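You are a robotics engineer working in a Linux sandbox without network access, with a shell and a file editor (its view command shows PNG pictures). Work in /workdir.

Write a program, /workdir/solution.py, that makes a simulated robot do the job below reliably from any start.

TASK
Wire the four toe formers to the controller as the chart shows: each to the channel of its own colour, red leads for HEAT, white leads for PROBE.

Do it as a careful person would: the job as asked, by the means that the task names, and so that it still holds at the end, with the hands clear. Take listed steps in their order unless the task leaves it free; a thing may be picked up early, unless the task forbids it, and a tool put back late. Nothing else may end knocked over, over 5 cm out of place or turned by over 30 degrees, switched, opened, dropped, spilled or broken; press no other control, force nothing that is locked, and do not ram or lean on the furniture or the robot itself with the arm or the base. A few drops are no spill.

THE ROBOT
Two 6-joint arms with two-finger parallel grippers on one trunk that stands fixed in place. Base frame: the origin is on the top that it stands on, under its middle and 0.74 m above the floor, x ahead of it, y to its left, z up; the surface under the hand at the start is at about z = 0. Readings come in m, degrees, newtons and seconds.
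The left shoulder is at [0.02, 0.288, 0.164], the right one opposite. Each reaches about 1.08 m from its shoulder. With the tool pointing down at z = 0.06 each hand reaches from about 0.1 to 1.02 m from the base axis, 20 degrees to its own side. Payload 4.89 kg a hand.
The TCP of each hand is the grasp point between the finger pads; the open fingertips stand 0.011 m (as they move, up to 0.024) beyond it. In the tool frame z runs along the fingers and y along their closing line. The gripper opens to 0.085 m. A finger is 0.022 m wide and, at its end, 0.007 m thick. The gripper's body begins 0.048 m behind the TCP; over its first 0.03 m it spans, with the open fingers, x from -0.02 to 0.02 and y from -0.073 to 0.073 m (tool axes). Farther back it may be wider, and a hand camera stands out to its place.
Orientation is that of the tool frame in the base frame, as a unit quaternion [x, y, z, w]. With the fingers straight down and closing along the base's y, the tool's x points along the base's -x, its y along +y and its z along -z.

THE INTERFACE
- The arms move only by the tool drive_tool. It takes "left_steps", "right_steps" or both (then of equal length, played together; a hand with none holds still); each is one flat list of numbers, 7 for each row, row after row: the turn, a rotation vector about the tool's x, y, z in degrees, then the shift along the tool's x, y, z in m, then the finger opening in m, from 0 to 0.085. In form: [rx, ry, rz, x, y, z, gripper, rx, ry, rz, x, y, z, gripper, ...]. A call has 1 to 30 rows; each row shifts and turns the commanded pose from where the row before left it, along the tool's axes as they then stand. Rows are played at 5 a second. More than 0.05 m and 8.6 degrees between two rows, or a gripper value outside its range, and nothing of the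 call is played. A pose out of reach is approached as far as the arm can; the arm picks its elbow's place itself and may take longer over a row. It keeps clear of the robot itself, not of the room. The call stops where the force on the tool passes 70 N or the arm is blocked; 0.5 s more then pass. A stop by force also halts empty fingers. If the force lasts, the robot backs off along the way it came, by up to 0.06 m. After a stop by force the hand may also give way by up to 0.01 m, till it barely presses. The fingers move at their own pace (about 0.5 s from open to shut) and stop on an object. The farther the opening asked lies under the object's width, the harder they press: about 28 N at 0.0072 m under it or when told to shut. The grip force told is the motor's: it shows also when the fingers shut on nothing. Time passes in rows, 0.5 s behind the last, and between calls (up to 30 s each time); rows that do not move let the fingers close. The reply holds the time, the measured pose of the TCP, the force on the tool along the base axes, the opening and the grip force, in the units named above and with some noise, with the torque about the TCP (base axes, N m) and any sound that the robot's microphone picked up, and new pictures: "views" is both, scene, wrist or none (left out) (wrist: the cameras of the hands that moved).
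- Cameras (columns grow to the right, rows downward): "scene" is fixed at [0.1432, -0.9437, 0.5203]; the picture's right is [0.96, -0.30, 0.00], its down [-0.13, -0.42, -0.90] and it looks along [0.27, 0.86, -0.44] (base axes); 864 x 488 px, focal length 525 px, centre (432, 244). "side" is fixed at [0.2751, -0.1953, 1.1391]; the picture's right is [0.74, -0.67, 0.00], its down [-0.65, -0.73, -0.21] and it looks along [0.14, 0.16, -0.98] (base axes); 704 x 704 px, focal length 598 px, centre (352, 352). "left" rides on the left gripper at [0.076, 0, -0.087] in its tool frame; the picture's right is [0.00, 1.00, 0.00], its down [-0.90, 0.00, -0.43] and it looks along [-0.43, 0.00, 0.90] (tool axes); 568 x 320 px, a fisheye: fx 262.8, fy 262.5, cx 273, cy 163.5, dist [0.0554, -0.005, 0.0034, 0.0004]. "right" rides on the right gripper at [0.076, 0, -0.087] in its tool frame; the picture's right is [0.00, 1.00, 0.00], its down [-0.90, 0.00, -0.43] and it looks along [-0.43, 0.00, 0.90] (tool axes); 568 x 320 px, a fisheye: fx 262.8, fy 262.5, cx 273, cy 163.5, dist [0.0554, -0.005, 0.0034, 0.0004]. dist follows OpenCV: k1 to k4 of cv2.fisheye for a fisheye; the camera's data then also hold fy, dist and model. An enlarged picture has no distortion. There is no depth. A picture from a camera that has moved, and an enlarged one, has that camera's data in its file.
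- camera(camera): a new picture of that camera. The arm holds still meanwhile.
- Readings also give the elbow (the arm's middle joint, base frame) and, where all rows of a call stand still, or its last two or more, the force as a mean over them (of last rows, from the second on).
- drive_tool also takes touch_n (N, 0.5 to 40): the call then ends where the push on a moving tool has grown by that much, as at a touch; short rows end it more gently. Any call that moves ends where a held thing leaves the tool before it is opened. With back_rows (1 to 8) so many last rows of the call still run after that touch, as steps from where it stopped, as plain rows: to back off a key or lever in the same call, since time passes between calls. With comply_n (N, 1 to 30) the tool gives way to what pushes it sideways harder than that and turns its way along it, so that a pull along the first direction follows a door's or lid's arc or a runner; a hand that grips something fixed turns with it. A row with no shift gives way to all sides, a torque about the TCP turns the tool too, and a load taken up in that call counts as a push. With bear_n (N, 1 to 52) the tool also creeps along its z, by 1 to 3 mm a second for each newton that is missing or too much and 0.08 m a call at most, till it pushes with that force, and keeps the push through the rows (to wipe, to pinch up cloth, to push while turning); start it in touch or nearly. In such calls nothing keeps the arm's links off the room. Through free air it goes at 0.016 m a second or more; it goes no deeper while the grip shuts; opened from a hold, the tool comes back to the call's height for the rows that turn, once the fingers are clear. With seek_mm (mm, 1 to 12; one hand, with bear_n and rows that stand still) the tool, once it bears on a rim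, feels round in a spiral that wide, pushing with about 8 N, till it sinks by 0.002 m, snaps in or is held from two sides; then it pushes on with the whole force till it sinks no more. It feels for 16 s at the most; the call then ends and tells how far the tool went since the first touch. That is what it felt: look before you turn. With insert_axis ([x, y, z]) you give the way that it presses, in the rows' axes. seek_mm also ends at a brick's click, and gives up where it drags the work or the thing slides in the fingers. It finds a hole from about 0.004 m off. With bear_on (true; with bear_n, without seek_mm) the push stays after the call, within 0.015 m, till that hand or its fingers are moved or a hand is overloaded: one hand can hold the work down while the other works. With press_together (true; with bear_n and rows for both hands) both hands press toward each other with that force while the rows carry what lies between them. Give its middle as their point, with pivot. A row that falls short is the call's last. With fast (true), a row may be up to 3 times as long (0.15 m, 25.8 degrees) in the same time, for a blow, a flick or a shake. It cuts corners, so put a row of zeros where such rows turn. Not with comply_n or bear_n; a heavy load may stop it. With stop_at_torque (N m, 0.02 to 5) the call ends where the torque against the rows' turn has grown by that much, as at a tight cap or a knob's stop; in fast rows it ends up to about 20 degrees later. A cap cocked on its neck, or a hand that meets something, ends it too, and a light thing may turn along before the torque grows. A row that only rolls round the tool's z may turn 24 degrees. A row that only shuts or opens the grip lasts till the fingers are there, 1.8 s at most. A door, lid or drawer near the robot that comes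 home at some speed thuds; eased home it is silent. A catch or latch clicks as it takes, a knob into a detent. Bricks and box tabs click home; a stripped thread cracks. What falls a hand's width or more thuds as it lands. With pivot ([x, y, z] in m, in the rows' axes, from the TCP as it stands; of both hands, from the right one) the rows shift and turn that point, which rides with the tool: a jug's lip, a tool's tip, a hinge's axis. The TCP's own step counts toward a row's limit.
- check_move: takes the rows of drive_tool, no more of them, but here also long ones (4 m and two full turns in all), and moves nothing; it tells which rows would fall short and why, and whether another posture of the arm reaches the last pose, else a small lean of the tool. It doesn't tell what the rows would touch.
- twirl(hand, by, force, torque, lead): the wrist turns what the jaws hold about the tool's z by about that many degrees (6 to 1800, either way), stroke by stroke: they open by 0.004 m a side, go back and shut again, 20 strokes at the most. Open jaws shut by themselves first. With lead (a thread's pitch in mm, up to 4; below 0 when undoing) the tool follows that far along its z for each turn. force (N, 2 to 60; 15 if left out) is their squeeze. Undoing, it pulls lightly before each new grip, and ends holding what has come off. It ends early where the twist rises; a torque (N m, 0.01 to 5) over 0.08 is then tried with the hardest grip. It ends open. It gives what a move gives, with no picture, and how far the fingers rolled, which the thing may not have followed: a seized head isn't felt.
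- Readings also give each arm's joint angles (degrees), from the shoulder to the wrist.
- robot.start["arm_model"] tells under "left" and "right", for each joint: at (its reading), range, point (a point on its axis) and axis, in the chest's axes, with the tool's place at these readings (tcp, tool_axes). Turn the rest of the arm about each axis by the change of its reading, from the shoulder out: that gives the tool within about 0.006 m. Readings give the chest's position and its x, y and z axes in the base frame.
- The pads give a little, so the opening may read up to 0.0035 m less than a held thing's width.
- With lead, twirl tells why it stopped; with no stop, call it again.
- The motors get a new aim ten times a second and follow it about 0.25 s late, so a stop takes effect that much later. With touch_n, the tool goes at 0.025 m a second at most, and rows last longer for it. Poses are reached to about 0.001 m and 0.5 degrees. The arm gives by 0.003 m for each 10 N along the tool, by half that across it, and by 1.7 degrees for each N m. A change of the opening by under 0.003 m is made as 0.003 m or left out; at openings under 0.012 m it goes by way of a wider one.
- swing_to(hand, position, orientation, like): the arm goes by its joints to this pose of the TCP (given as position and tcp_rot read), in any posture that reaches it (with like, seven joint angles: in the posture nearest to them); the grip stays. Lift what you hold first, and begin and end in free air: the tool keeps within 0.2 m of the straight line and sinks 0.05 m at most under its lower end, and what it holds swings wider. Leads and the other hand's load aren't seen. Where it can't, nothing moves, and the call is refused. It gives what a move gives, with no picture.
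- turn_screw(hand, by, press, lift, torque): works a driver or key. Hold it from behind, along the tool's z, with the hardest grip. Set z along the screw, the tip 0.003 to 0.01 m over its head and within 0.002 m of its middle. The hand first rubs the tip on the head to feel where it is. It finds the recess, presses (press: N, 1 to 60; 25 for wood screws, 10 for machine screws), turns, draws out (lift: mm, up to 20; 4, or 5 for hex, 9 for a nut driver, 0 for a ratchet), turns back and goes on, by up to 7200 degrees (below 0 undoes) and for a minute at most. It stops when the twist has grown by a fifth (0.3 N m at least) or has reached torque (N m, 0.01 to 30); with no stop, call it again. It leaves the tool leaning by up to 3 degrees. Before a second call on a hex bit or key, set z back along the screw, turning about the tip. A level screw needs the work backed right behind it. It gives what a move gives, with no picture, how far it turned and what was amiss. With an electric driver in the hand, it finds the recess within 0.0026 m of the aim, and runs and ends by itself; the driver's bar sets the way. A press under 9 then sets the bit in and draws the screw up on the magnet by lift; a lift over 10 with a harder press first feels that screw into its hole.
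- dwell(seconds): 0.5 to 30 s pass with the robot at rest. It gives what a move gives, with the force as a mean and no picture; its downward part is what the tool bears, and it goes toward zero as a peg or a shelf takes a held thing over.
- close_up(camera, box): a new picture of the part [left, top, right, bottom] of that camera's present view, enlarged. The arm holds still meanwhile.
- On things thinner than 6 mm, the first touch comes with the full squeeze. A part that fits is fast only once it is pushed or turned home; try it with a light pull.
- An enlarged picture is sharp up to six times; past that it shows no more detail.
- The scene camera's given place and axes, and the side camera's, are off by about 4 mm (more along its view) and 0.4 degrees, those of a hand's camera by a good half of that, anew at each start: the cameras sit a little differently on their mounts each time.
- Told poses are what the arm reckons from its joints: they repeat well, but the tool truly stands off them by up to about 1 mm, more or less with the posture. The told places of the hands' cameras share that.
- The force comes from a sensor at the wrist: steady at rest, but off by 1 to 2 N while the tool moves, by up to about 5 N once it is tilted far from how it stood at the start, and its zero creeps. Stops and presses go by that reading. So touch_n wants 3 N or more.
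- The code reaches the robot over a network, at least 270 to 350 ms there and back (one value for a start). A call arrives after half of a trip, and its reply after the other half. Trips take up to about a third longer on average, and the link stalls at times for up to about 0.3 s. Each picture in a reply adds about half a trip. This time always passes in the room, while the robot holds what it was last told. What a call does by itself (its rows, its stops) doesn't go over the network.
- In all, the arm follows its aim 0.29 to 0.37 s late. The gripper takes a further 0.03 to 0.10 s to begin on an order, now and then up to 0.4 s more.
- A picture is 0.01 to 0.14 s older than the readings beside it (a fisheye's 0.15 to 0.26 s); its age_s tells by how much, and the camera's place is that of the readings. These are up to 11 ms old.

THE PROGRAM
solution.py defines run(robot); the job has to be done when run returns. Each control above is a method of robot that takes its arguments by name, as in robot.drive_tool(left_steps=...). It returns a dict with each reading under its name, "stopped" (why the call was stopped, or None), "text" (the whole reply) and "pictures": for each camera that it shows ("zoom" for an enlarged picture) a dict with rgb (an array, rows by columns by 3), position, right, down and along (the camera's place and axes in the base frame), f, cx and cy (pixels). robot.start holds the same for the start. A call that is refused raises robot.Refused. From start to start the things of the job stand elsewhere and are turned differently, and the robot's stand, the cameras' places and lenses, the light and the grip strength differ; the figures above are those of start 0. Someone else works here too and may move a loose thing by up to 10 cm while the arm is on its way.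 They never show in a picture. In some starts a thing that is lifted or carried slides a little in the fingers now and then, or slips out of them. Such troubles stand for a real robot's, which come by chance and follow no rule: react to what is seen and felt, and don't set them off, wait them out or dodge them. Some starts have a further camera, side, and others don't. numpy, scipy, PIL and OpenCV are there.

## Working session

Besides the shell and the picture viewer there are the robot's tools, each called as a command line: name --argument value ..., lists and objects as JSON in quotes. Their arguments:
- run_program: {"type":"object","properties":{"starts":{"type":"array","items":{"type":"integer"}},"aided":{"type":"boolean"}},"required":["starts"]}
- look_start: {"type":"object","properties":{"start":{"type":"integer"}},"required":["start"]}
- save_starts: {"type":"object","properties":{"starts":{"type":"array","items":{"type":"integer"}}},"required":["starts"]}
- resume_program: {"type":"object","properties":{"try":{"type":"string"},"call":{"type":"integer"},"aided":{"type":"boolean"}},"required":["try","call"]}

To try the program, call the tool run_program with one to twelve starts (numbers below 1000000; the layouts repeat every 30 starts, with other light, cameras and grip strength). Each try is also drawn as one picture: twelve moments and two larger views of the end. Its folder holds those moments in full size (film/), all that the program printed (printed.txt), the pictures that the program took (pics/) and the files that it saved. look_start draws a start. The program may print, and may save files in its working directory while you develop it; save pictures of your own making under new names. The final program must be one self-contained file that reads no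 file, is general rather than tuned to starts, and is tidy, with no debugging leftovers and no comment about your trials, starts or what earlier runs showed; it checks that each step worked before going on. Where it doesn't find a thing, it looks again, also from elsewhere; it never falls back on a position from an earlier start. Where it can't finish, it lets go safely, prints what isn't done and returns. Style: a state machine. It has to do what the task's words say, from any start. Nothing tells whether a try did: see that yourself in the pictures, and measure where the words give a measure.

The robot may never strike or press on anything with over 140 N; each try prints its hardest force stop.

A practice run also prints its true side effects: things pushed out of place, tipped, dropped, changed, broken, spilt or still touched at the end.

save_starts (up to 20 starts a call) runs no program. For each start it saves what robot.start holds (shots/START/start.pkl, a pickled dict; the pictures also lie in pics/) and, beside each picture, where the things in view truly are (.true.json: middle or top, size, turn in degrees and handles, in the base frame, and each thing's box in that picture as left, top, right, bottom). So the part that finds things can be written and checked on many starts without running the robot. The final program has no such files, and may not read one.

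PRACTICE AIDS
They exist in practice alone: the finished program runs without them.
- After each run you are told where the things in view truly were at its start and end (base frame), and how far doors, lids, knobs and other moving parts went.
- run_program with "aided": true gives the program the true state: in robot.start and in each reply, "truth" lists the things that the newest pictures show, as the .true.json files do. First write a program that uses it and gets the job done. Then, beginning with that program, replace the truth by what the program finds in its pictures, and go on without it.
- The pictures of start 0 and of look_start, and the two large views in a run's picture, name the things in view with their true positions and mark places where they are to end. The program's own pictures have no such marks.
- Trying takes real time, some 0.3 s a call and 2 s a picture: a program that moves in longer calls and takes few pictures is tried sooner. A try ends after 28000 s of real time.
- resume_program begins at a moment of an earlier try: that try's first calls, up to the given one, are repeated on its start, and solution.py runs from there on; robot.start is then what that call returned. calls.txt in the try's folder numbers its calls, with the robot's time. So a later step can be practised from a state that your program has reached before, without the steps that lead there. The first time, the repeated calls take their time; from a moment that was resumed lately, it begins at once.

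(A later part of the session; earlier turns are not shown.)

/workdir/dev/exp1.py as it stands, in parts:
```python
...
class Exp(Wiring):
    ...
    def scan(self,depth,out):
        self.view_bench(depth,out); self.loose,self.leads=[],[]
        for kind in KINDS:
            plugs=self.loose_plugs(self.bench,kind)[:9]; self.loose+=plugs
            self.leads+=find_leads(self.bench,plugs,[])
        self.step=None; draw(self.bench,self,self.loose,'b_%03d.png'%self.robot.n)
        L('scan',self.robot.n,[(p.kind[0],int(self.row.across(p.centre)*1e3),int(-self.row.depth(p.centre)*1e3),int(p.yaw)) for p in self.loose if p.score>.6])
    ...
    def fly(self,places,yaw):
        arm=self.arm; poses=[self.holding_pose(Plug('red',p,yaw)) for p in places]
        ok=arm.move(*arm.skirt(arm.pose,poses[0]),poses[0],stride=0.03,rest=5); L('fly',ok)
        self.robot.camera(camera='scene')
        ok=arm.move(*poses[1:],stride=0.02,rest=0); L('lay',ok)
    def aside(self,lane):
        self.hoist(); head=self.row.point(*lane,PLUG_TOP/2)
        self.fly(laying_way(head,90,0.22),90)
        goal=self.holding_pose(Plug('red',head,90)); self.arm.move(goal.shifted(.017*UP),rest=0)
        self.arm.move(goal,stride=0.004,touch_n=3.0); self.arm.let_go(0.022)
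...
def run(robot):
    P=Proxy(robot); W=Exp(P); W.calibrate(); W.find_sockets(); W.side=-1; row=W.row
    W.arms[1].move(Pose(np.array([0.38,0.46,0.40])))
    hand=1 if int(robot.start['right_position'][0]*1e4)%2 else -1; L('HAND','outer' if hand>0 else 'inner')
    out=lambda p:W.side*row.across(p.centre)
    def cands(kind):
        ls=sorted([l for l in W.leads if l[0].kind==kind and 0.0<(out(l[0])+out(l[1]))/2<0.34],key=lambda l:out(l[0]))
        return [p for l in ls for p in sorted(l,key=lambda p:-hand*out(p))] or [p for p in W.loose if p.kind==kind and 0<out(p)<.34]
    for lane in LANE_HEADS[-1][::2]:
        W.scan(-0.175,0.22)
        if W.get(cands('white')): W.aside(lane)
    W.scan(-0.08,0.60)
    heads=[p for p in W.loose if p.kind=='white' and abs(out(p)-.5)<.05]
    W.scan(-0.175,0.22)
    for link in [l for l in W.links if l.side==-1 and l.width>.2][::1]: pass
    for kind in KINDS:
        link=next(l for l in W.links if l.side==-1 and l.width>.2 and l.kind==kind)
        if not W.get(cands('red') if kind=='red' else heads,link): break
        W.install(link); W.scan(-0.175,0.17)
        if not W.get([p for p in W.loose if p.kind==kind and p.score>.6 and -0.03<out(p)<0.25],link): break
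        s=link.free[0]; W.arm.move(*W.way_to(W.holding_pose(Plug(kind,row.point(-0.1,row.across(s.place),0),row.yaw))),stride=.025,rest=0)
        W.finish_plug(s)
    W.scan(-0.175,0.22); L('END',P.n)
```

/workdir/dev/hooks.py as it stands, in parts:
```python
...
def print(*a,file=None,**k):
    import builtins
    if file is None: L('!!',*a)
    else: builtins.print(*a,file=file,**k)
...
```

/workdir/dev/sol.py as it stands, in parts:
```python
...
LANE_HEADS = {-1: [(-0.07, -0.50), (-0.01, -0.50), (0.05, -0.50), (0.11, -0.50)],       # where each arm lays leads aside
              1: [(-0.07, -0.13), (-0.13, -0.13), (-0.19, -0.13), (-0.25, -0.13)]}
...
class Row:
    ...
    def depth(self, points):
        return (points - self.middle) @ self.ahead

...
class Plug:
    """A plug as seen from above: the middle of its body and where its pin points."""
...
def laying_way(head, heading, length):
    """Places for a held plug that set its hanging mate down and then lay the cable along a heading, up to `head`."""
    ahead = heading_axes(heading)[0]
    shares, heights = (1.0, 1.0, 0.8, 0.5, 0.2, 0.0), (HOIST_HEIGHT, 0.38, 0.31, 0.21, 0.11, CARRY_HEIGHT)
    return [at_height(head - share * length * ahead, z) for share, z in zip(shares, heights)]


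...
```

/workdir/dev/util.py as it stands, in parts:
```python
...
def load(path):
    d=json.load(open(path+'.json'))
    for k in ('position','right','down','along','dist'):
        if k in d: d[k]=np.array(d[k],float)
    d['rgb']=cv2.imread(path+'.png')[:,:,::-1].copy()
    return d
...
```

```bash
cd /workdir && python3 - <<'E'
import pickle,numpy as np
for s in range(20):
    P=pickle.load(open(f'/workdir/shots/{s}/start.pkl','rb'))['pictures']
    print(s,np.round(P['scene']['position'],2),np.round(P['side']['position'],2) if 'side' in P else '',end=' | ')
E
```

```text
0 [ 0.14 -0.94  0.52] [ 0.28 -0.2   1.14] | 1 [-0.08 -1.07  0.7 ] [0.27 0.06 1.14] | 2 [0.15 0.91 0.4 ] [0.05 0.13 1.1 ] | 3 [ 0.01 -0.82  0.52] [0.29 0.22 1.13] | 4 [0.23 0.94 0.36] [0.15 0.26 1.09] | 5 [0.13 0.82 0.51] [0.17 0.04 1.14] | 6 [0.22 0.8  0.51] [ 0.31 -0.08  1.16] | 7 [0.27 0.84 0.44] [ 0.28 -0.21  1.1 ] | 8 [0.12 0.87 0.51] [0.11 0.11 1.1 ] | 9 [0.18 0.75 0.6 ] [0.07 0.01 1.11] | 10 [ 0.15 -0.9   0.49] [0.19 0.   1.11] | 11 [ 0.23 -1.05  0.34] [0.23 0.1  1.14] | 12 [0.18 0.83 0.47] [ 0.24 -0.01  1.13] | 13 [ 0.01 -0.9   0.54] [0.23 0.04 1.13] | 14 [-0.01 -0.91  0.57] [0.2  0.14 1.12] | 15 [0.11 0.81 0.39] [ 0.12 -0.08  1.11] | 16 [0.1  0.92 0.36] [ 0.24 -0.08  1.1 ] | 17 [ 0.17 -1.33  0.48] [ 0.03 -0.07  1.08] | 18 [0.31 0.84 0.43] [ 0.24 -0.08  1.13] | 19 [0.03 0.72 0.55] [ 0.33 -0.17  1.16] | 
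```

```bash
cd /workdir && python3 - <<'E'
s=open('dev/exp1.py').read()
s=s.replace("self.fly(laying_way(head,90,0.22),90)","self.fly(laying_way(head,10,0.19),10)").replace("Plug('red',head,90)","Plug('red',head,10)")
s=s.replace("for lane in LANE_HEADS[-1][::2]:","for lane in ((0.09,-0.55),(0.09,-0.48)):").replace("W.scan(-0.08,0.60)","W.scan(-0.10,0.45)").replace("abs(out(p)-.5)<.05]","abs(out(p)-.51)<.08 and row.depth(p.centre)>0.04 and p.score>.6]")
open('dev/exp1.py','w').write(s)
E
cat dev/sol.py dev/hooks.py dev/exp1.py > solution.py; python3 -c "import solution"
```

```text
(no output)
```

run_program --starts '[0,4,10,15,5,6,13,11]'

```text
start 0: the program crashed; ended at 194 s after 101 calls; force stops 1, the hardest at 72 N; side effects: none; picture: runs/018_start0/film.png
truly, at the start (base frame, m): red heater lead middle [0.305, 0.253, 0.003]; red heater plug middle [0.399, 0.302, 0.007], turned -75.0 degrees; red heater plug middle [0.411, 0.256, 0.007], turned -75.0 degrees; white probe lead middle [0.215, -0.269, 0.003]; white probe plug middle [0.322, -0.286, 0.007], turned -112.0 degrees; white probe plug middle [0.304, -0.331, 0.007], turned -112.0 degrees; red heater lead middle [0.249, 0.1, 0.003]; red heater plug middle [0.355, 0.114, 0.007], turned -95.0 degrees; red heater plug middle [0.35, 0.066, 0.007], turned -96.0 degrees; white probe lead middle [0.265, -0.15, 0.003]; white probe plug middle [0.356, -0.091, 0.007], turned -70.0 degrees; white probe plug middle [0.372, -0.137, 0.007], turned -70.0 degrees; red heater lead middle [0.299, -0.476, 0.003]; red heater plug middle [0.391, -0.423, 0.007], turned -73.0 degrees; red heater plug middle [0.405, -0.468, 0.007], turned -73.0 degrees; white probe lead middle [0.248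, 0.175, 0.003]
truly, at the end (base frame, m): red heater lead middle [0.305, 0.253, 0.003]; red heater plug middle [0.399, 0.302, 0.007], turned -75.0 degrees; red heater plug middle [0.411, 0.256, 0.007], turned -75.0 degrees; white probe lead middle [0.443, -0.651, 0.003]; white probe plug middle [0.304, -0.597, 0.007], turned 61.0 degrees; white probe plug middle [0.561, -0.558, 0.008], turned -48.0 degrees; red heater lead middle [0.249, 0.1, 0.003]; red heater plug middle [0.355, 0.114, 0.007], turned -95.0 degrees; red heater plug middle [0.35, 0.066, 0.007], turned -96.0 degrees; white probe lead middle [0.444, -0.719, 0.003]; white probe plug middle [0.307, -0.663, 0.007], turned 60.0 degrees; white probe plug middle [0.561, -0.627, 0.008], turned -47.0 degrees; red heater lead middle [0.299, -0.476, 0.003]; red heater plug middle [0.391, -0.423, 0.007], turned -73.0 degrees; red heater plug middle [0.405, -0.468, 0.007], turned -73.0 degrees; white probe lead middle [0.248, 0.175, 0.003]
Traceback (most recent call last):
  File "solution.py", line 1377, in run
    if not W.get(cands('red') if kind=='red' else heads,link): break
           ~~~~~^^^^^^^^^^^^^^^^^^^^^^^^^^^^^^^^^^^^^^^^^^^^^
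  File "solution.py", line 1327, in get
    view=self.close_view(plug.centre,plug.yaw); p=view.find_again(plug); self.step.plug=p
  File "solution.py", line 1276, in close_view
    self._close=_cv(self,p,y); return self._close
                ~~~^^^^^^^^^^
  File "solution.py", line 1085, in close_view
    picture = self.arm.look(point + lattice([-0.055, 0.055], [-0.055, 0.055], [0]))
  File "solution.py", line 762, in look
    reply = self.robot.close_up(camera=self.name, box=box)
  File "solution.py", line 1246, in g
    s.n+=1; r=f(**a); s.t=r.get('time',s.t)
              ~^^^^^
Refused: -26 is not a number from 0 to 568

start 4: the program crashed; ended at 197 s after 95 calls; force stops 1, the hardest at 100 N; side effects: none; picture: runs/018_start4/film.png
truly, at the start (base frame, m): red heater lead middle [0.42, 0.439, 0.003]; red heater plug middle [0.526, 0.433, 0.007], turned -107.0 degrees; red heater plug middle [0.512, 0.387, 0.007], turned -107.0 degrees; white probe lead middle [0.244, -0.268, 0.003]; white probe plug middle [0.341, -0.213, 0.007], turned -73.0 degrees; white probe plug middle [0.348, -0.26, 0.008], turned -69.0 degrees; red heater lead middle [0.291, 0.197, 0.003]; red heater plug middle [0.4, 0.205, 0.007], turned -107.0 degrees; red heater plug middle [0.386, 0.159, 0.007], turned -107.0 degrees; white probe lead middle [0.297, -0.014, 0.003]; white probe plug middle [0.404, 0.006, 0.007], turned -92.0 degrees; white probe plug middle [0.402, -0.042, 0.007], turned -92.0 degrees; red heater lead middle [0.295, -0.328, 0.004]; red heater plug middle [0.396, -0.359, 0.007], turned -120.0 degrees; red heater plug middle [0.373, -0.401, 0.007], turned -123.0 degrees; white probe lead middle [0.221, 0.252, 0.003]
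truly, at the end (base frame, m): red heater lead middle [0.42, 0.439, 0.003]; red heater plug middle [0.526, 0.433, 0.007], turned -107.0 degrees; red heater plug middle [0.512, 0.387, 0.007], turned -107.0 degrees; white probe lead middle [0.445, -0.548, 0.006]; white probe plug middle [0.307, -0.492, 0.007], turned 56.0 degrees; white probe plug middle [0.563, -0.455, 0.009], turned -49.0 degrees; red heater lead middle [0.291, 0.197, 0.003]; red heater plug middle [0.4, 0.205, 0.007], turned -107.0 degrees; red heater plug middle [0.386, 0.159, 0.007], turned -107.0 degrees; white probe lead middle [0.454, -0.593, 0.012]; white probe plug middle [0.322, -0.604, 0.007], turned -79.0 degrees; white probe plug middle [0.557, -0.527, 0.009], turned 105.0 degrees; red heater lead middle [0.323, -0.289, 0.003]; red heater plug middle [0.403, -0.355, 0.007], turned -146.0 degrees; red heater plug middle [0.371, -0.386, 0.007], turned -144.0 degrees; white probe lead middle [0.221, 0.252, 0.003]
Traceback (most recent call last):
  File "solution.py", line 1377, in run
    if not W.get(cands('red') if kind=='red' else heads,link): break
           ~~~~~^^^^^^^^^^^^^^^^^^^^^^^^^^^^^^^^^^^^^^^^^^^^^
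  File "solution.py", line 1327, in get
    view=self.close_view(plug.centre,plug.yaw); p=view.find_again(plug); self.step.plug=p
  File "solution.py", line 1276, in close_view
    self._close=_cv(self,p,y); return self._close
                ~~~^^^^^^^^^^
  File "solution.py", line 1085, in close_view
    picture = self.arm.look(point + lattice([-0.055, 0.055], [-0.055, 0.055], [0]))
  File "solution.py", line 762, in look
    reply = self.robot.close_up(camera=self.name, box=box)
  File "solution.py", line 1246, in g
    s.n+=1; r=f(**a); s.t=r.get('time',s.t)
              ~^^^^^
Refused: -19 is not a number from 0 to 568

start 10: the program ran to its end; ended at 135 s after 68 calls; force stops 0; side effects: none; picture: runs/018_start10/film.png
truly, at the start (base frame, m): red heater lead middle [0.359, 0.348, 0.003]; red heater plug middle [0.465, 0.356, 0.007], turned -99.0 degrees; red heater plug middle [0.458, 0.309, 0.007], turned -99.0 degrees; white probe lead middle [0.202, -0.301, 0.003]; white probe plug middle [0.309, -0.28, 0.007], turned -92.0 degrees; white probe plug middle [0.307, -0.328, 0.007], turned -92.0 degrees; red heater lead middle [0.245, 0.106, 0.003]; red heater plug middle [0.351, 0.109, 0.007], turned -101.0 degrees; red heater plug middle [0.342, 0.062, 0.007], turned -102.0 degrees; white probe lead middle [0.311, -0.166, 0.004]; white probe plug middle [0.404, -0.116, 0.007], turned -76.0 degrees; white probe plug middle [0.422, -0.161, 0.007], turned -81.0 degrees; red heater lead middle [0.238, -0.397, 0.003]; red heater plug middle [0.342, -0.416, 0.007], turned -113.0 degrees; red heater plug middle [0.323, -0.46, 0.007], turned -113.0 degrees; white probe lead middle [0.274, 0.217, 0.003]
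truly, at the end (base frame, m): red heater lead middle [0.359, 0.348, 0.003]; red heater plug middle [0.465, 0.356, 0.007], turned -99.0 degrees; red heater plug middle [0.458, 0.309, 0.007], turned -99.0 degrees; white probe lead middle [0.441, -0.651, 0.003]; white probe plug middle [0.304, -0.595, 0.007], turned 59.0 degrees; white probe plug middle [0.559, -0.559, 0.008], turned -48.0 degrees; red heater lead middle [0.245, 0.106, 0.003]; red heater plug middle [0.351, 0.109, 0.007], turned -101.0 degrees; red heater plug middle [0.342, 0.062, 0.007], turned -102.0 degrees; white probe lead middle [0.443, -0.714, 0.003]; white probe plug middle [0.316, -0.641, 0.007], turned 50.0 degrees; white probe plug middle [0.561, -0.627, 0.009], turned -49.0 degrees; red heater lead middle [0.238, -0.397, 0.003]; red heater plug middle [0.342, -0.416, 0.007], turned -113.0 degrees; red heater plug middle [0.323, -0.46, 0.007], turned -113.0 degrees; white probe lead middle [0.274, 0.217, 0.003]

start 15: the program crashed; ended at 192 s after 97 calls; force stops 1, the hardest at 76 N; side effects: none; picture: runs/018_start15/film.png
truly, at the start (base frame, m): red heater lead middle [0.434, 0.371, 0.003]; red heater plug middle [0.54, 0.358, 0.007], turned -110.0 degrees; red heater plug middle [0.523, 0.313, 0.007], turned -110.0 degrees; white probe lead middle [0.207, -0.3, 0.003]; white probe plug middle [0.314, -0.29, 0.007], turned -98.0 degrees; white probe plug middle [0.308, -0.338, 0.007], turned -98.0 degrees; red heater lead middle [0.222, 0.056, 0.003]; red heater plug middle [0.325, 0.082, 0.007], turned -89.0 degrees; red heater plug middle [0.326, 0.034, 0.007], turned -89.0 degrees; white probe lead middle [0.236, -0.102, 0.004]; white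 probe plug middle [0.351, -0.098, 0.007], turned -97.0 degrees; white probe plug middle [0.33, -0.13, 0.007], turned -90.0 degrees; red heater lead middle [0.298, -0.409, 0.003]; red heater plug middle [0.397, -0.448, 0.007], turned -125.0 degrees; red heater plug middle [0.37, -0.488, 0.007], turned -125.0 degrees; white probe lead middle [0.312, 0.079, 0.004]
truly, at the end (base frame, m): red heater lead middle [0.434, 0.371, 0.003]; red heater plug middle [0.54, 0.358, 0.007], turned -110.0 degrees; red heater plug middle [0.523, 0.313, 0.007], turned -110.0 degrees; white probe lead middle [0.439, -0.652, 0.003]; white probe plug middle [0.301, -0.597, 0.007], turned 60.0 degrees; white probe plug middle [0.556, -0.56, 0.008], turned -49.0 degrees; red heater lead middle [0.222, 0.056, 0.003]; red heater plug middle [0.325, 0.082, 0.007], turned -89.0 degrees; red heater plug middle [0.326, 0.034, 0.007], turned -89.0 degrees; white probe lead middle [0.441, -0.718, 0.003]; white probe plug middle [0.311, -0.65, 0.007], turned 54.0 degrees; white probe plug middle [0.557, -0.628, 0.008], turned -47.0 degrees; red heater lead middle [0.298, -0.409, 0.003]; red heater plug middle [0.397, -0.448, 0.007], turned -125.0 degrees; red heater plug middle [0.37, -0.488, 0.007], turned -125.0 degrees; white probe lead middle [0.312, 0.079, 0.004]
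Traceback (most recent call last):
  File "solution.py", line 1377, in run
    if not W.get(cands('red') if kind=='red' else heads,link): break
           ~~~~~^^^^^^^^^^^^^^^^^^^^^^^^^^^^^^^^^^^^^^^^^^^^^
  File "solution.py", line 1327, in get
    view=self.close_view(plug.centre,plug.yaw); p=view.find_again(plug); self.step.plug=p
  File "solution.py", line 1276, in close_view
    self._close=_cv(self,p,y); return self._close
                ~~~^^^^^^^^^^
  File "solution.py", line 1085, in close_view
    picture = self.arm.look(point + lattice([-0.055, 0.055], [-0.055, 0.055], [0]))
  File "solution.py", line 762, in look
    reply = self.robot.close_up(camera=self.name, box=box)
  File "solution.py", line 1246, in g
    s.n+=1; r=f(**a); s.t=r.get('time',s.t)
              ~^^^^^
Refused: -4 is not a number from 0 to 568

start 5: the program crashed; ended at 199 s after 95 calls; force stops 1, the hardest at 76 N; side effects: none; picture: runs/018_start5/film.png
truly, at the start (base frame, m): red heater lead middle [0.307, 0.307, 0.003]; red heater plug middle [0.394, 0.37, 0.007], turned -71.0 degrees; red heater plug middle [0.412, 0.324, 0.007], turned -65.0 degrees; white probe lead middle [0.255, -0.262, 0.003]; white probe plug middle [0.363, -0.247, 0.007], turned -95.0 degrees; white probe plug middle [0.358, -0.295, 0.007], turned -95.0 degrees; red heater lead middle [0.295, 0.149, 0.003]; red heater plug middle [0.4, 0.134, 0.007], turned -112.0 degrees; red heater plug middle [0.383, 0.089, 0.007], turned -112.0 degrees; white probe lead middle [0.312, -0.147, 0.003]; white probe plug middle [0.381, -0.064, 0.007], turned -55.0 degrees; white probe plug middle [0.41, -0.102, 0.007], turned -53.0 degrees; red heater lead middle [0.381, -0.486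, 0.003]; red heater plug middle [0.458, -0.413, 0.007], turned -60.0 degrees; red heater plug middle [0.482, -0.455, 0.007], turned -60.0 degrees; white probe lead middle [0.291, 0.286, 0.006]
truly, at the end (base frame, m): red heater lead middle [0.307, 0.307, 0.003]; red heater plug middle [0.394, 0.37, 0.007], turned -71.0 degrees; red heater plug middle [0.412, 0.324, 0.007], turned -65.0 degrees; white probe lead middle [0.42, -0.479, 0.009]; white probe plug middle [0.561, -0.51, 0.009], turned -97.0 degrees; white probe plug middle [0.323, -0.583, 0.007], turned 140.0 degrees; red heater lead middle [0.295, 0.149, 0.003]; red heater plug middle [0.4, 0.134, 0.007], turned -112.0 degrees; red heater plug middle [0.383, 0.089, 0.007], turned -112.0 degrees; white probe lead middle [0.42, -0.536, 0.005]; white probe plug middle [0.562, -0.584, 0.008], turned -114.0 degrees; white probe plug middle [0.309, -0.637, 0.007], turned 140.0 degrees; red heater lead middle [0.38, -0.485, 0.003]; red heater plug middle [0.458, -0.413, 0.007], turned -60.0 degrees; red heater plug middle [0.482, -0.455, 0.007], turned -62.0 degrees; white probe lead middle [0.291, 0.286, 0.006]
Traceback (most recent call last):
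  File "solution.py", line 1377, in run
    if not W.get(cands('red') if kind=='red' else heads,link): break
           ~~~~~^^^^^^^^^^^^^^^^^^^^^^^^^^^^^^^^^^^^^^^^^^^^^
  File "solution.py", line 1327, in get
    view=self.close_view(plug.centre,plug.yaw); p=view.find_again(plug); self.step.plug=p
  File "solution.py", line 1276, in close_view
    self._close=_cv(self,p,y); return self._close
                ~~~^^^^^^^^^^
  File "solution.py", line 1085, in close_view
    picture = self.arm.look(point + lattice([-0.055, 0.055], [-0.055, 0.055], [0]))
  File "solution.py", line 762, in look
    reply = self.robot.close_up(camera=self.name, box=box)
  File "solution.py", line 1246, in g
    s.n+=1; r=f(**a); s.t=r.get('time',s.t)
              ~^^^^^
Refused: -7 is not a number from 0 to 568

start 6: the program ran to its end; ended at 293 s after 140 calls; force stops 2, the hardest at 76 N; side effects: none; picture: runs/018_start6/film.png
truly, at the start (base frame, m): red heater lead middle [0.311, 0.308, 0.003]; red heater plug middle [0.416, 0.293, 0.007], turned -111.0 degrees; red heater plug middle [0.399, 0.248, 0.007], turned -111.0 degrees; white probe lead middle [0.218, -0.281, 0.003]; white probe plug middle [0.323, -0.308, 0.007], turned -118.0 degrees; white probe plug middle [0.3, -0.351, 0.007], turned -118.0 degrees; red heater lead middle [0.225, 0.009, 0.003]; red heater plug middle [0.312, 0.07, 0.007], turned -68.0 degrees; red heater plug middle [0.33, 0.025, 0.007], turned -68.0 degrees; white probe lead middle [0.286, -0.13, 0.003]; white probe plug middle [0.39, -0.101, 0.007], turned -87.0 degrees; white probe plug middle [0.392, -0.149, 0.007], turned -88.0 degrees; red heater lead middle [0.362, -0.423, 0.003]; red heater plug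 middle [0.465, -0.45, 0.007], turned -118.0 degrees; red heater plug middle [0.443, -0.492, 0.007], turned -118.0 degrees; white probe lead middle [0.309, 0.141, 0.003]
truly, at the end (base frame, m): red heater lead middle [0.311, 0.308, 0.003]; red heater plug middle [0.416, 0.293, 0.007], turned -111.0 degrees; red heater plug middle [0.399, 0.248, 0.007], turned -111.0 degrees; white probe lead middle [0.418, -0.518, 0.01]; white probe plug middle [0.562, -0.56, 0.01], turned -108.0 degrees; white probe plug middle [0.304, -0.614, 0.007], turned 135.0 degrees; red heater lead middle [0.225, 0.009, 0.003]; red heater plug middle [0.312, 0.07, 0.007], turned -68.0 degrees; red heater plug middle [0.33, 0.025, 0.007], turned -68.0 degrees; white probe lead middle [0.318, -0.334, 0.014]; white probe plug middle [0.458, -0.39, 0.034], turned -126.0 degrees; white probe plug middle [0.303, -0.184, 0.007], turned 169.0 degrees; red heater lead middle [0.362, -0.423, 0.003]; red heater plug middle [0.465, -0.45, 0.007], turned -118.0 degrees; red heater plug middle [0.443, -0.492, 0.007], turned -118.0 degrees; white probe lead middle [0.309, 0.141, 0.003]

start 13: the program ran to its end; ended at 282 s after 137 calls; force stops 2, the hardest at 83 N; side effects: none; picture: runs/018_start13/film.png
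truly, at the start (base frame, m): red heater lead middle [0.258, 0.242, 0.003]; red heater plug middle [0.345, 0.303, 0.007], turned -68.0 degrees; red heater plug middle [0.363, 0.259, 0.007], turned -68.0 degrees; white probe lead middle [0.251, -0.294, 0.004]; white probe plug middle [0.358, -0.296, 0.007], turned -103.0 degrees; white probe plug middle [0.349, -0.343, 0.007], turned -108.0 degrees; red heater lead middle [0.278, 0.084, 0.004]; red heater plug middle [0.386, 0.088, 0.007], turned -97.0 degrees; red heater plug middle [0.375, 0.045, 0.007], turned -99.0 degrees; white probe lead middle [0.293, -0.141, 0.003]; white probe plug middle [0.398, -0.115, 0.007], turned -89.0 degrees; white probe plug middle [0.399, -0.163, 0.007], turned -89.0 degrees; red heater lead middle [0.374, -0.48, 0.003]; red heater plug middle [0.474, -0.443, 0.007], turned -83.0 degrees; red heater plug middle [0.48, -0.491, 0.007], turned -83.0 degrees; white probe lead middle [0.254, 0.119, 0.004]
truly, at the end (base frame, m): red heater lead middle [0.258, 0.242, 0.003]; red heater plug middle [0.345, 0.303, 0.007], turned -68.0 degrees; red heater plug middle [0.363, 0.259, 0.007], turned -68.0 degrees; white probe lead middle [0.419, -0.519, 0.008]; white probe plug middle [0.559, -0.564, 0.009], turned -107.0 degrees; white probe plug middle [0.308, -0.614, 0.007], turned 136.0 degrees; red heater lead middle [0.278, 0.084, 0.004]; red heater plug middle [0.386, 0.088, 0.007], turned -97.0 degrees; red heater plug middle [0.375, 0.045, 0.007], turned -99.0 degrees; white probe lead middle [0.318, -0.335, 0.014]; white probe plug middle [0.458, -0.39, 0.034], turned -76.0 degrees; white probe plug middle [0.303, -0.184, 0.007], turned 170.0 degrees; red heater lead middle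 [0.374, -0.479, 0.003]; red heater plug middle [0.474, -0.443, 0.007], turned -83.0 degrees; red heater plug middle [0.479, -0.491, 0.007], turned -86.0 degrees; white probe lead middle [0.254, 0.119, 0.004]

start 11: the program ran to its end; ended at 311 s after 142 calls; force stops 2, the hardest at 76 N; side effects: none; picture: runs/018_start11/film.png
truly, at the start (base frame, m): red heater lead middle [0.17, 0.281, 0.003]; red heater plug middle [0.276, 0.271, 0.007], turned -109.0 degrees; red heater plug middle [0.261, 0.225, 0.007], turned -109.0 degrees; white probe lead middle [0.241, -0.291, 0.003]; white probe plug middle [0.349, -0.298, 0.007], turned -106.0 degrees; white probe plug middle [0.336, -0.344, 0.007], turned -106.0 degrees; red heater lead middle [0.311, 0.058, 0.003]; red heater plug middle [0.416, 0.079, 0.007], turned -92.0 degrees; red heater plug middle [0.414, 0.031, 0.007], turned -92.0 degrees; white probe lead middle [0.262, -0.145, 0.003]; white probe plug middle [0.367, -0.121, 0.007], turned -90.0 degrees; white probe plug middle [0.367, -0.169, 0.007], turned -90.0 degrees; red heater lead middle [0.313, -0.455, 0.003]; red heater plug middle [0.419, -0.445, 0.007], turned -98.0 degrees; red heater plug middle [0.413, -0.492, 0.007], turned -98.0 degrees; white probe lead middle [0.277, 0.138, 0.003]
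truly, at the end (base frame, m): red heater lead middle [0.17, 0.281, 0.003]; red heater plug middle [0.276, 0.271, 0.007], turned -109.0 degrees; red heater plug middle [0.261, 0.225, 0.007], turned -109.0 degrees; white probe lead middle [0.426, -0.522, 0.006]; white probe plug middle [0.564, -0.565, 0.008], turned -109.0 degrees; white probe plug middle [0.328, -0.629, 0.007], turned 144.0 degrees; red heater lead middle [0.311, 0.058, 0.003]; red heater plug middle [0.416, 0.079, 0.007], turned -92.0 degrees; red heater plug middle [0.414, 0.031, 0.007], turned -92.0 degrees; white probe lead middle [0.319, -0.35, 0.022]; white probe plug middle [0.458, -0.39, 0.034], turned -90.0 degrees; white probe plug middle [0.292, -0.217, 0.008], turned 179.0 degrees; red heater lead middle [0.313, -0.455, 0.003]; red heater plug middle [0.419, -0.445, 0.007], turned -98.0 degrees; red heater plug middle [0.413, -0.492, 0.007], turned -98.0 degrees; white probe lead middle [0.277, 0.138, 0.003]
```

```bash
cd /workdir; cut -c1-190 runs/018_start6/log.txt | tail -n +12 | grep -v -E ' n2  tip| n3  tip' | sed -E 's/the force on the tool/F/' ; for s in 0 4 5 15 10; do echo == $s; grep -E -B1 'limit|False|failed|no grasp' runs/018_start$s/log.txt | cut -c1-130; done; ls runs/018_start6/pics | grep scene.png | tr '\n' ' '
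```

```text
HAND inner
   #16 r n6  tip[ 367.1 -299.2  396. ] F[ 0.5 -0.3 -0.6] w85.3 
scan 18 [('r', -189, 77, 23), ('r', -145, 97, 24), ('r', -369, 2, -29), ('r', -412, 25, -30), ('r', 106, 135, 23), ('r', 151, 152, 21), ('w', 16, 115, 10), ('w', -19, 78, 4), ('w', 65, 121, 
   #19 r n9  tip[464.3 -93.1 228.5] F[-0.2 -0.4  0. ] w25.9 
   #22 r n7  tip[ 383.3 -101.8   25.3] F[ 0.1  0.6 -0.5] w25.9 
   #23 r n7 touch tip[ 383.4 -101.5    5.9] F[0.1 0.9 0.8] w25.9 
   #25 r n21  tip[ 306.5 -102.3  440.5] F[ 0.9  0.5 -0.7] w14.0 
hoist True
   #27 r n27  tip[ 364.3 -664.   439.7] F[ 0.7  1.2 -0.6] w14.0 
fly True
   #29 r n22  tip[ 551.6 -631.2   63.8] F[0.1 1.  0.2] w14.0 
lay True
   #30 r n1  tip[ 551.5 -631.3   23.3] F[ 0.3  0.3 -0.3] w14.0 
   #31 r n6 touch tip[ 552.  -631.3    6.2] F[0.4 0.8 0.5] w14.0 
   #34 r n6  tip[ 551.  -631.   210.5] F[-0.3  0.1 -0.9] w21.6 
   #35 r n12  tip[ 366.6 -299.3  395.5] F[0.5 0.  0.2] w85.3 
scan 37 [('r', -189, 77, 23), ('r', -145, 97, 24), ('r', -369, 2, -29), ('r', -412, 25, -30), ('r', 106, 135, 23), ('r', 151, 152, 23), ('w', 64, 121, 10), ('w', 17, 115, 10), ('w', -227, 14
   #38 r n6  tip[ 387.  -341.2  227.9] F[ 0.3  0.1 -0.1] w26.5 
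   #40 check right hand would fall short: row 2 (row 2: the arm would meet the robot's body; short by 0.014 m and 0.0 degre
   #42 r n6  tip[ 304.8 -320.4   42.5] F[ 0.7 -0.1  0.3] w0.0 
   #43 r n9 touch tip[ 313.8 -304.4   17.9] F[ 0.6 -0.2 -0.4] w0.0 
   #45 r n5 touch tip[ 313.8 -304.2    7.6] F[0.6 0.4 0.1] w21.9 
   #47 r n21  tip[ 316.2 -299.3  440.5] F[ 0.1  0.6 -1.5] w14.0 
hoist True
   #49 r n18  tip[ 360.3 -594.3  440.7] F[-0.5  1.2 -0.3] w14.0 
fly True
   #51 r n22  tip[ 547.3 -561.7   65.5] F[ 0.6  0.7 -0.3] w14.0 
lay True
   #52 r n1  tip[ 547.4 -561.9   24.9] F[ 0.3  0.9 -0.1] w14.0 
   #53 r n6 touch tip[ 547.8 -562.3    7.5] F[ 0.2  0.4 -0.1] w14.0 
   #56 r n6  tip[ 547.1 -561.9  210.9] F[ 0.6  0.2 -0.7] w21.6 
   #57 r n7  tip[ 440.6 -529.4  395.6] F[ 0.2  0.5 -0.9] w85.3 
scan 59 [('r', -411, 23, -27), ('r', -369, 1, -27), ('r', -188, 89, -3), ('r', -143, 95, -1), ('w', -479, -94, -18), ('w', -559, 166, -174), ('w', -533, 162, -136), ('w', -556, -89, 6)]
   #60 r n8  tip[ 365.5 -300.   395.6] F[0.7 0.2 0.1] w85.3 
scan 62 [('r', -189, 90, -2), ('r', -143, 96, 0), ('r', -369, 3, -29), ('r', -412, 25, -30), ('r', 106, 136, 23), ('r', 151, 152, 22), ('w', 64, 121, 10), ('w', 16, 115, 10), ('w', -535, 162
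   #63 r n7  tip[ 444.5 -222.4  228.1] F[-0.4  0.2  0.2] w26.5 
   #66 r n7  tip[ 364.5 -224.5   24.5] F[0.  0.4 0.6] w26.5 
   #67 r n7 touch tip[ 365.3 -224.3    5.2] F[-0.2  0.7  0.4] w26.5 
   #69 r n21  tip[ 308.8 -223.   440.6] F[ 0.1  1.4 -0.7] w14.0 
hoist True
   #71 r n10  tip[ 360.8 -150.1  439.1] F[ 0.1  0.3 -0.5] w14.0 
fly True
   #73 r n24  tip[ 360.  -359.8   63.5] F[0.  0.6 0.1] w14.0 
lay True
   #74 r n6  tip[ 423.6 -360.    33.2] F[0.5 0.7 0.4] w14.0 
   #76 r n1  tip[ 430.5 -361.9   32.5] F[ 0.   0.8 -0.2] w14.0 
   #77 r n2 seek_ tip[ 450.3 -359.8   32.6] F[-2.2  0.7 -0.1] w14.0 it sank and bears again, or is held from two sides [0.0098, 0.0, 0.0024] snap
State.RELEASE
   #80 r n5  tip[ 449.9 -359.2  209.5] F[ 0.3  1.1 -0.6] w18.9 
   #81 r n8  tip[ 367.8 -247.6  395.4] F[ 0.6  0.5 -0.4] w85.3 
scan 83 [('r', -96, 190, 95), ('r', -369, 3, -30), ('r', 106, 136, 22), ('r', 151, 152, 23), ('r', -412, 25, -31), ('w', 64, 121, 9), ('w', 185, 57, -5), ('w', 16, 115, 9), ('w', -561, 167, 
   #84 r n10  tip[ 315.3 -109.7  226.2] F[0.1 0.7 0. ] w26.5 
   #87 r n8  tip[ 277.4 -181.7   23.4] F[0.1 0.5 0.4] w26.5 
   #88 r n7 touch tip[ 277.4 -181.5    4.3] F[ 0.1  1.2 -0.9] w26.5 
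   #90 r n16  tip[365.5 -95.3  64.3] F[-0.2  1.  -0.5] w14.0 
   #91 r n6  tip[430.2 -95.4  32.3] F[0.2 0.2 0. ] w14.0 
   #93 r n1  tip[436.8 -95.   30.3] F[-0.7  0.3 -0.5] w14.0 
   #94 r n2 seek_ tip[451.7 -96.1  29.8] F[-0.8  0.9 -0.2] w14.0 it sank and bears again, or is held from two sides [0.0122, -0.0006, 0.0001] snap
State.RELEASE
   #97 r n15  tip[ 458.  -165.3   77.5] F[-2.2  3.2  1.2] w30.5 F passed its limit at 76 N (the readings are from 
   #100 r n13  tip[ 457.2 -226.4   80. ] F[-1.7  0.8  1. ] w25.9 F passed its limit at 70 N (the readings are from 
grasp failed
   #103 r n13  tip[ 628.1 -626.2  228.3] F[ 0.2  1.2 -1.1] w25.9 
   #106 r n7  tip[ 547.  -635.3   24.7] F[0.5 0.5 0.2] w25.9 
   #107 r n7 touch tip[ 547.3 -635.2    5.7] F[0.  0.4 0.4] w25.9 
   #109 r n25  tip[ 303.8 -631.5  440.5] F[-0.7  0.6 -0.2] w14.0 
hoist True
   #111 r n23  tip[ 359.6 -175.6  438.4] F[-0.3  0.4 -0.4] w14.0 
fly True
   #113 r n24  tip[ 358.3 -387.4   64.4] F[0.1 1.  0.2] w14.0 
lay True
   #114 r n6  tip[ 418.  -387.4   33.9] F[ 1.1  0.4 -1. ] w14.0 
   #116 r n1  tip[ 426.  -390.3   32.3] F[ 0.4  0.1 -0.4] w14.0 
   #117 r n2 seek_ tip[ 448.3 -389.6   33.1] F[-2.4  0.  -0.3] w14.0 it sank and bears again, or is held from two sides [0.0121, 0.0, 0.0026] snap
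State.RELEASE
   #120 r n5  tip[ 447.4 -389.2  210.7] F[-0.5  0.7 -0.6] w18.9 
   #121 r n8  tip[ 367.5 -248.2  395.1] F[ 0.   0.2 -0.4] w85.3 
scan 123 [('r', -369, 3, -30), ('r', 105, 136, 23), ('r', 150, 154, 21), ('r', -413, 23, -33), ('w', 64, 121, 9), ('w', 185, 57, -4), ('w', 16, 115, 9), ('w', -105, 164, 78), ('w', -535, 162
   #124 r n8  tip[426.3 -49.6 227.5] F[-0.1 -0.2 -0.4] w25.9 
   #127 r n7  tip[346.8 -65.   23.6] F[ 0.4  0.2 -0.5] w25.9 
   #128 r n7 touch tip[347.5 -64.9   4.3] F[ 0.5  0.6 -0.3] w25.9 
   #130 r n8  tip[ 365.  -125.7   64.7] F[-0.4  1.7 -0.6] w14.0 
   #131 r n6  tip[ 425.5 -126.    32.4] F[-0.4 -0.1  0. ] w14.0 
   #133 r n1  tip[ 431.8 -125.3   30.5] F[-0.6  0.4 -1.1] w14.0 
   #134 r n2 seek_ tip[ 451.9 -125.8   32. ] F[-1.7 -0.4 -0.5] w14.0 it sank and bears again, or is held from two sides [0.0117, 0.0001, 0.0027] snap
State.RELEASE
   #137 r n5  tip[ 451.2 -126.   210.4] F[ 0.5  0.7 -1. ] w18.9 
   #138 r n8  tip[ 367.3 -298.7  395.2] F[ 0.1  0.6 -0.1] w85.3 
scan 140 [('r', -369, 3, -29), ('r', -412, 25, -30), ('r', 106, 135, 22), ('r', 150, 154, 21), ('w', 74, 106, 51), ('w', -106, 164, 78), ('w', -535, 162, -133)]
END 140
== 0
   #99 r n3  tip[454.3 -96.1  61.4] F[0.1 0.2 0.1] w18.9 
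   #100 r n14  tip[ 458.9 -154.4   75.2] F[-3.3  0.4  2.3] w21.6 the force on the tool passed its limit at 72 N (the readings are 
== 4
   #93 r n3  tip[455.3   4.   61. ] F[ 0.9 -0.2 -0.6] w19.2 
   #94 r n15  tip[459.  -68.5  75.1] F[-2.7  1.1  1.5] w24.5 the force on the tool passed its limit at 100 N (the readings are fro
== 5
   #93 r n3  tip[450.7 -46.   61.6] F[0.3 0.4 0.2] w18.8 
   #94 r n16  tip[ 458.  -132.8   80.3] F[1.2 0.7 0.3] w27.2 the force on the tool passed its limit at 76 N (the readings are from
== 15
   #95 r n3  tip[451.9 -96.2  60. ] F[ 0.  -0.6 -0.8] w18.7 
   #96 r n13  tip[ 458.2 -153.6   76.1] F[-3.7  1.4  0.6] w21.6 the force on the tool passed its limit at 76 N (the readings are f
== 10
   #62 r n7  tip[ 456.6 -315.7  227.9] F[-0.1 -0.6 -0.8] w26.0 
no grasp
   #64 r n6  tip[ 473.5 -264.3  227.5] F[-0.6 -0.5 -0.4] w26.0 
no grasp
000_scene.png 034_scene.png 037_scene.png 064_scene.png 066_scene.png 091_scene.png 093_scene.png 138_scene.png 140_scene.png 
```

```bash
cd /workdir && python3 - <<'E'
import cv2,glob,numpy as np
rows=[]
for s,idx in ((6,(1,2,5,6)),(15,(1,2,5,6)),(13,(1,2,3,4))):
    fs=sorted(glob.glob(f'runs/018_start{s}/pics/*_scene.png'))
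    rows.append(np.hstack([cv2.resize(cv2.imread(fs[i])[:,150:750],(480,390)) for i in idx]))
cv2.imwrite('v/b.png',np.vstack(rows))
E
python3 dev/sh.py -s 360 -c 4 018:6:b18,b59,b83,b123 018:15:b18,b37,b59,b83 018:4:b18,b37,b59,b62 018:10:b18,b37,b62 018:13:b37
```

```text
(no output)
```

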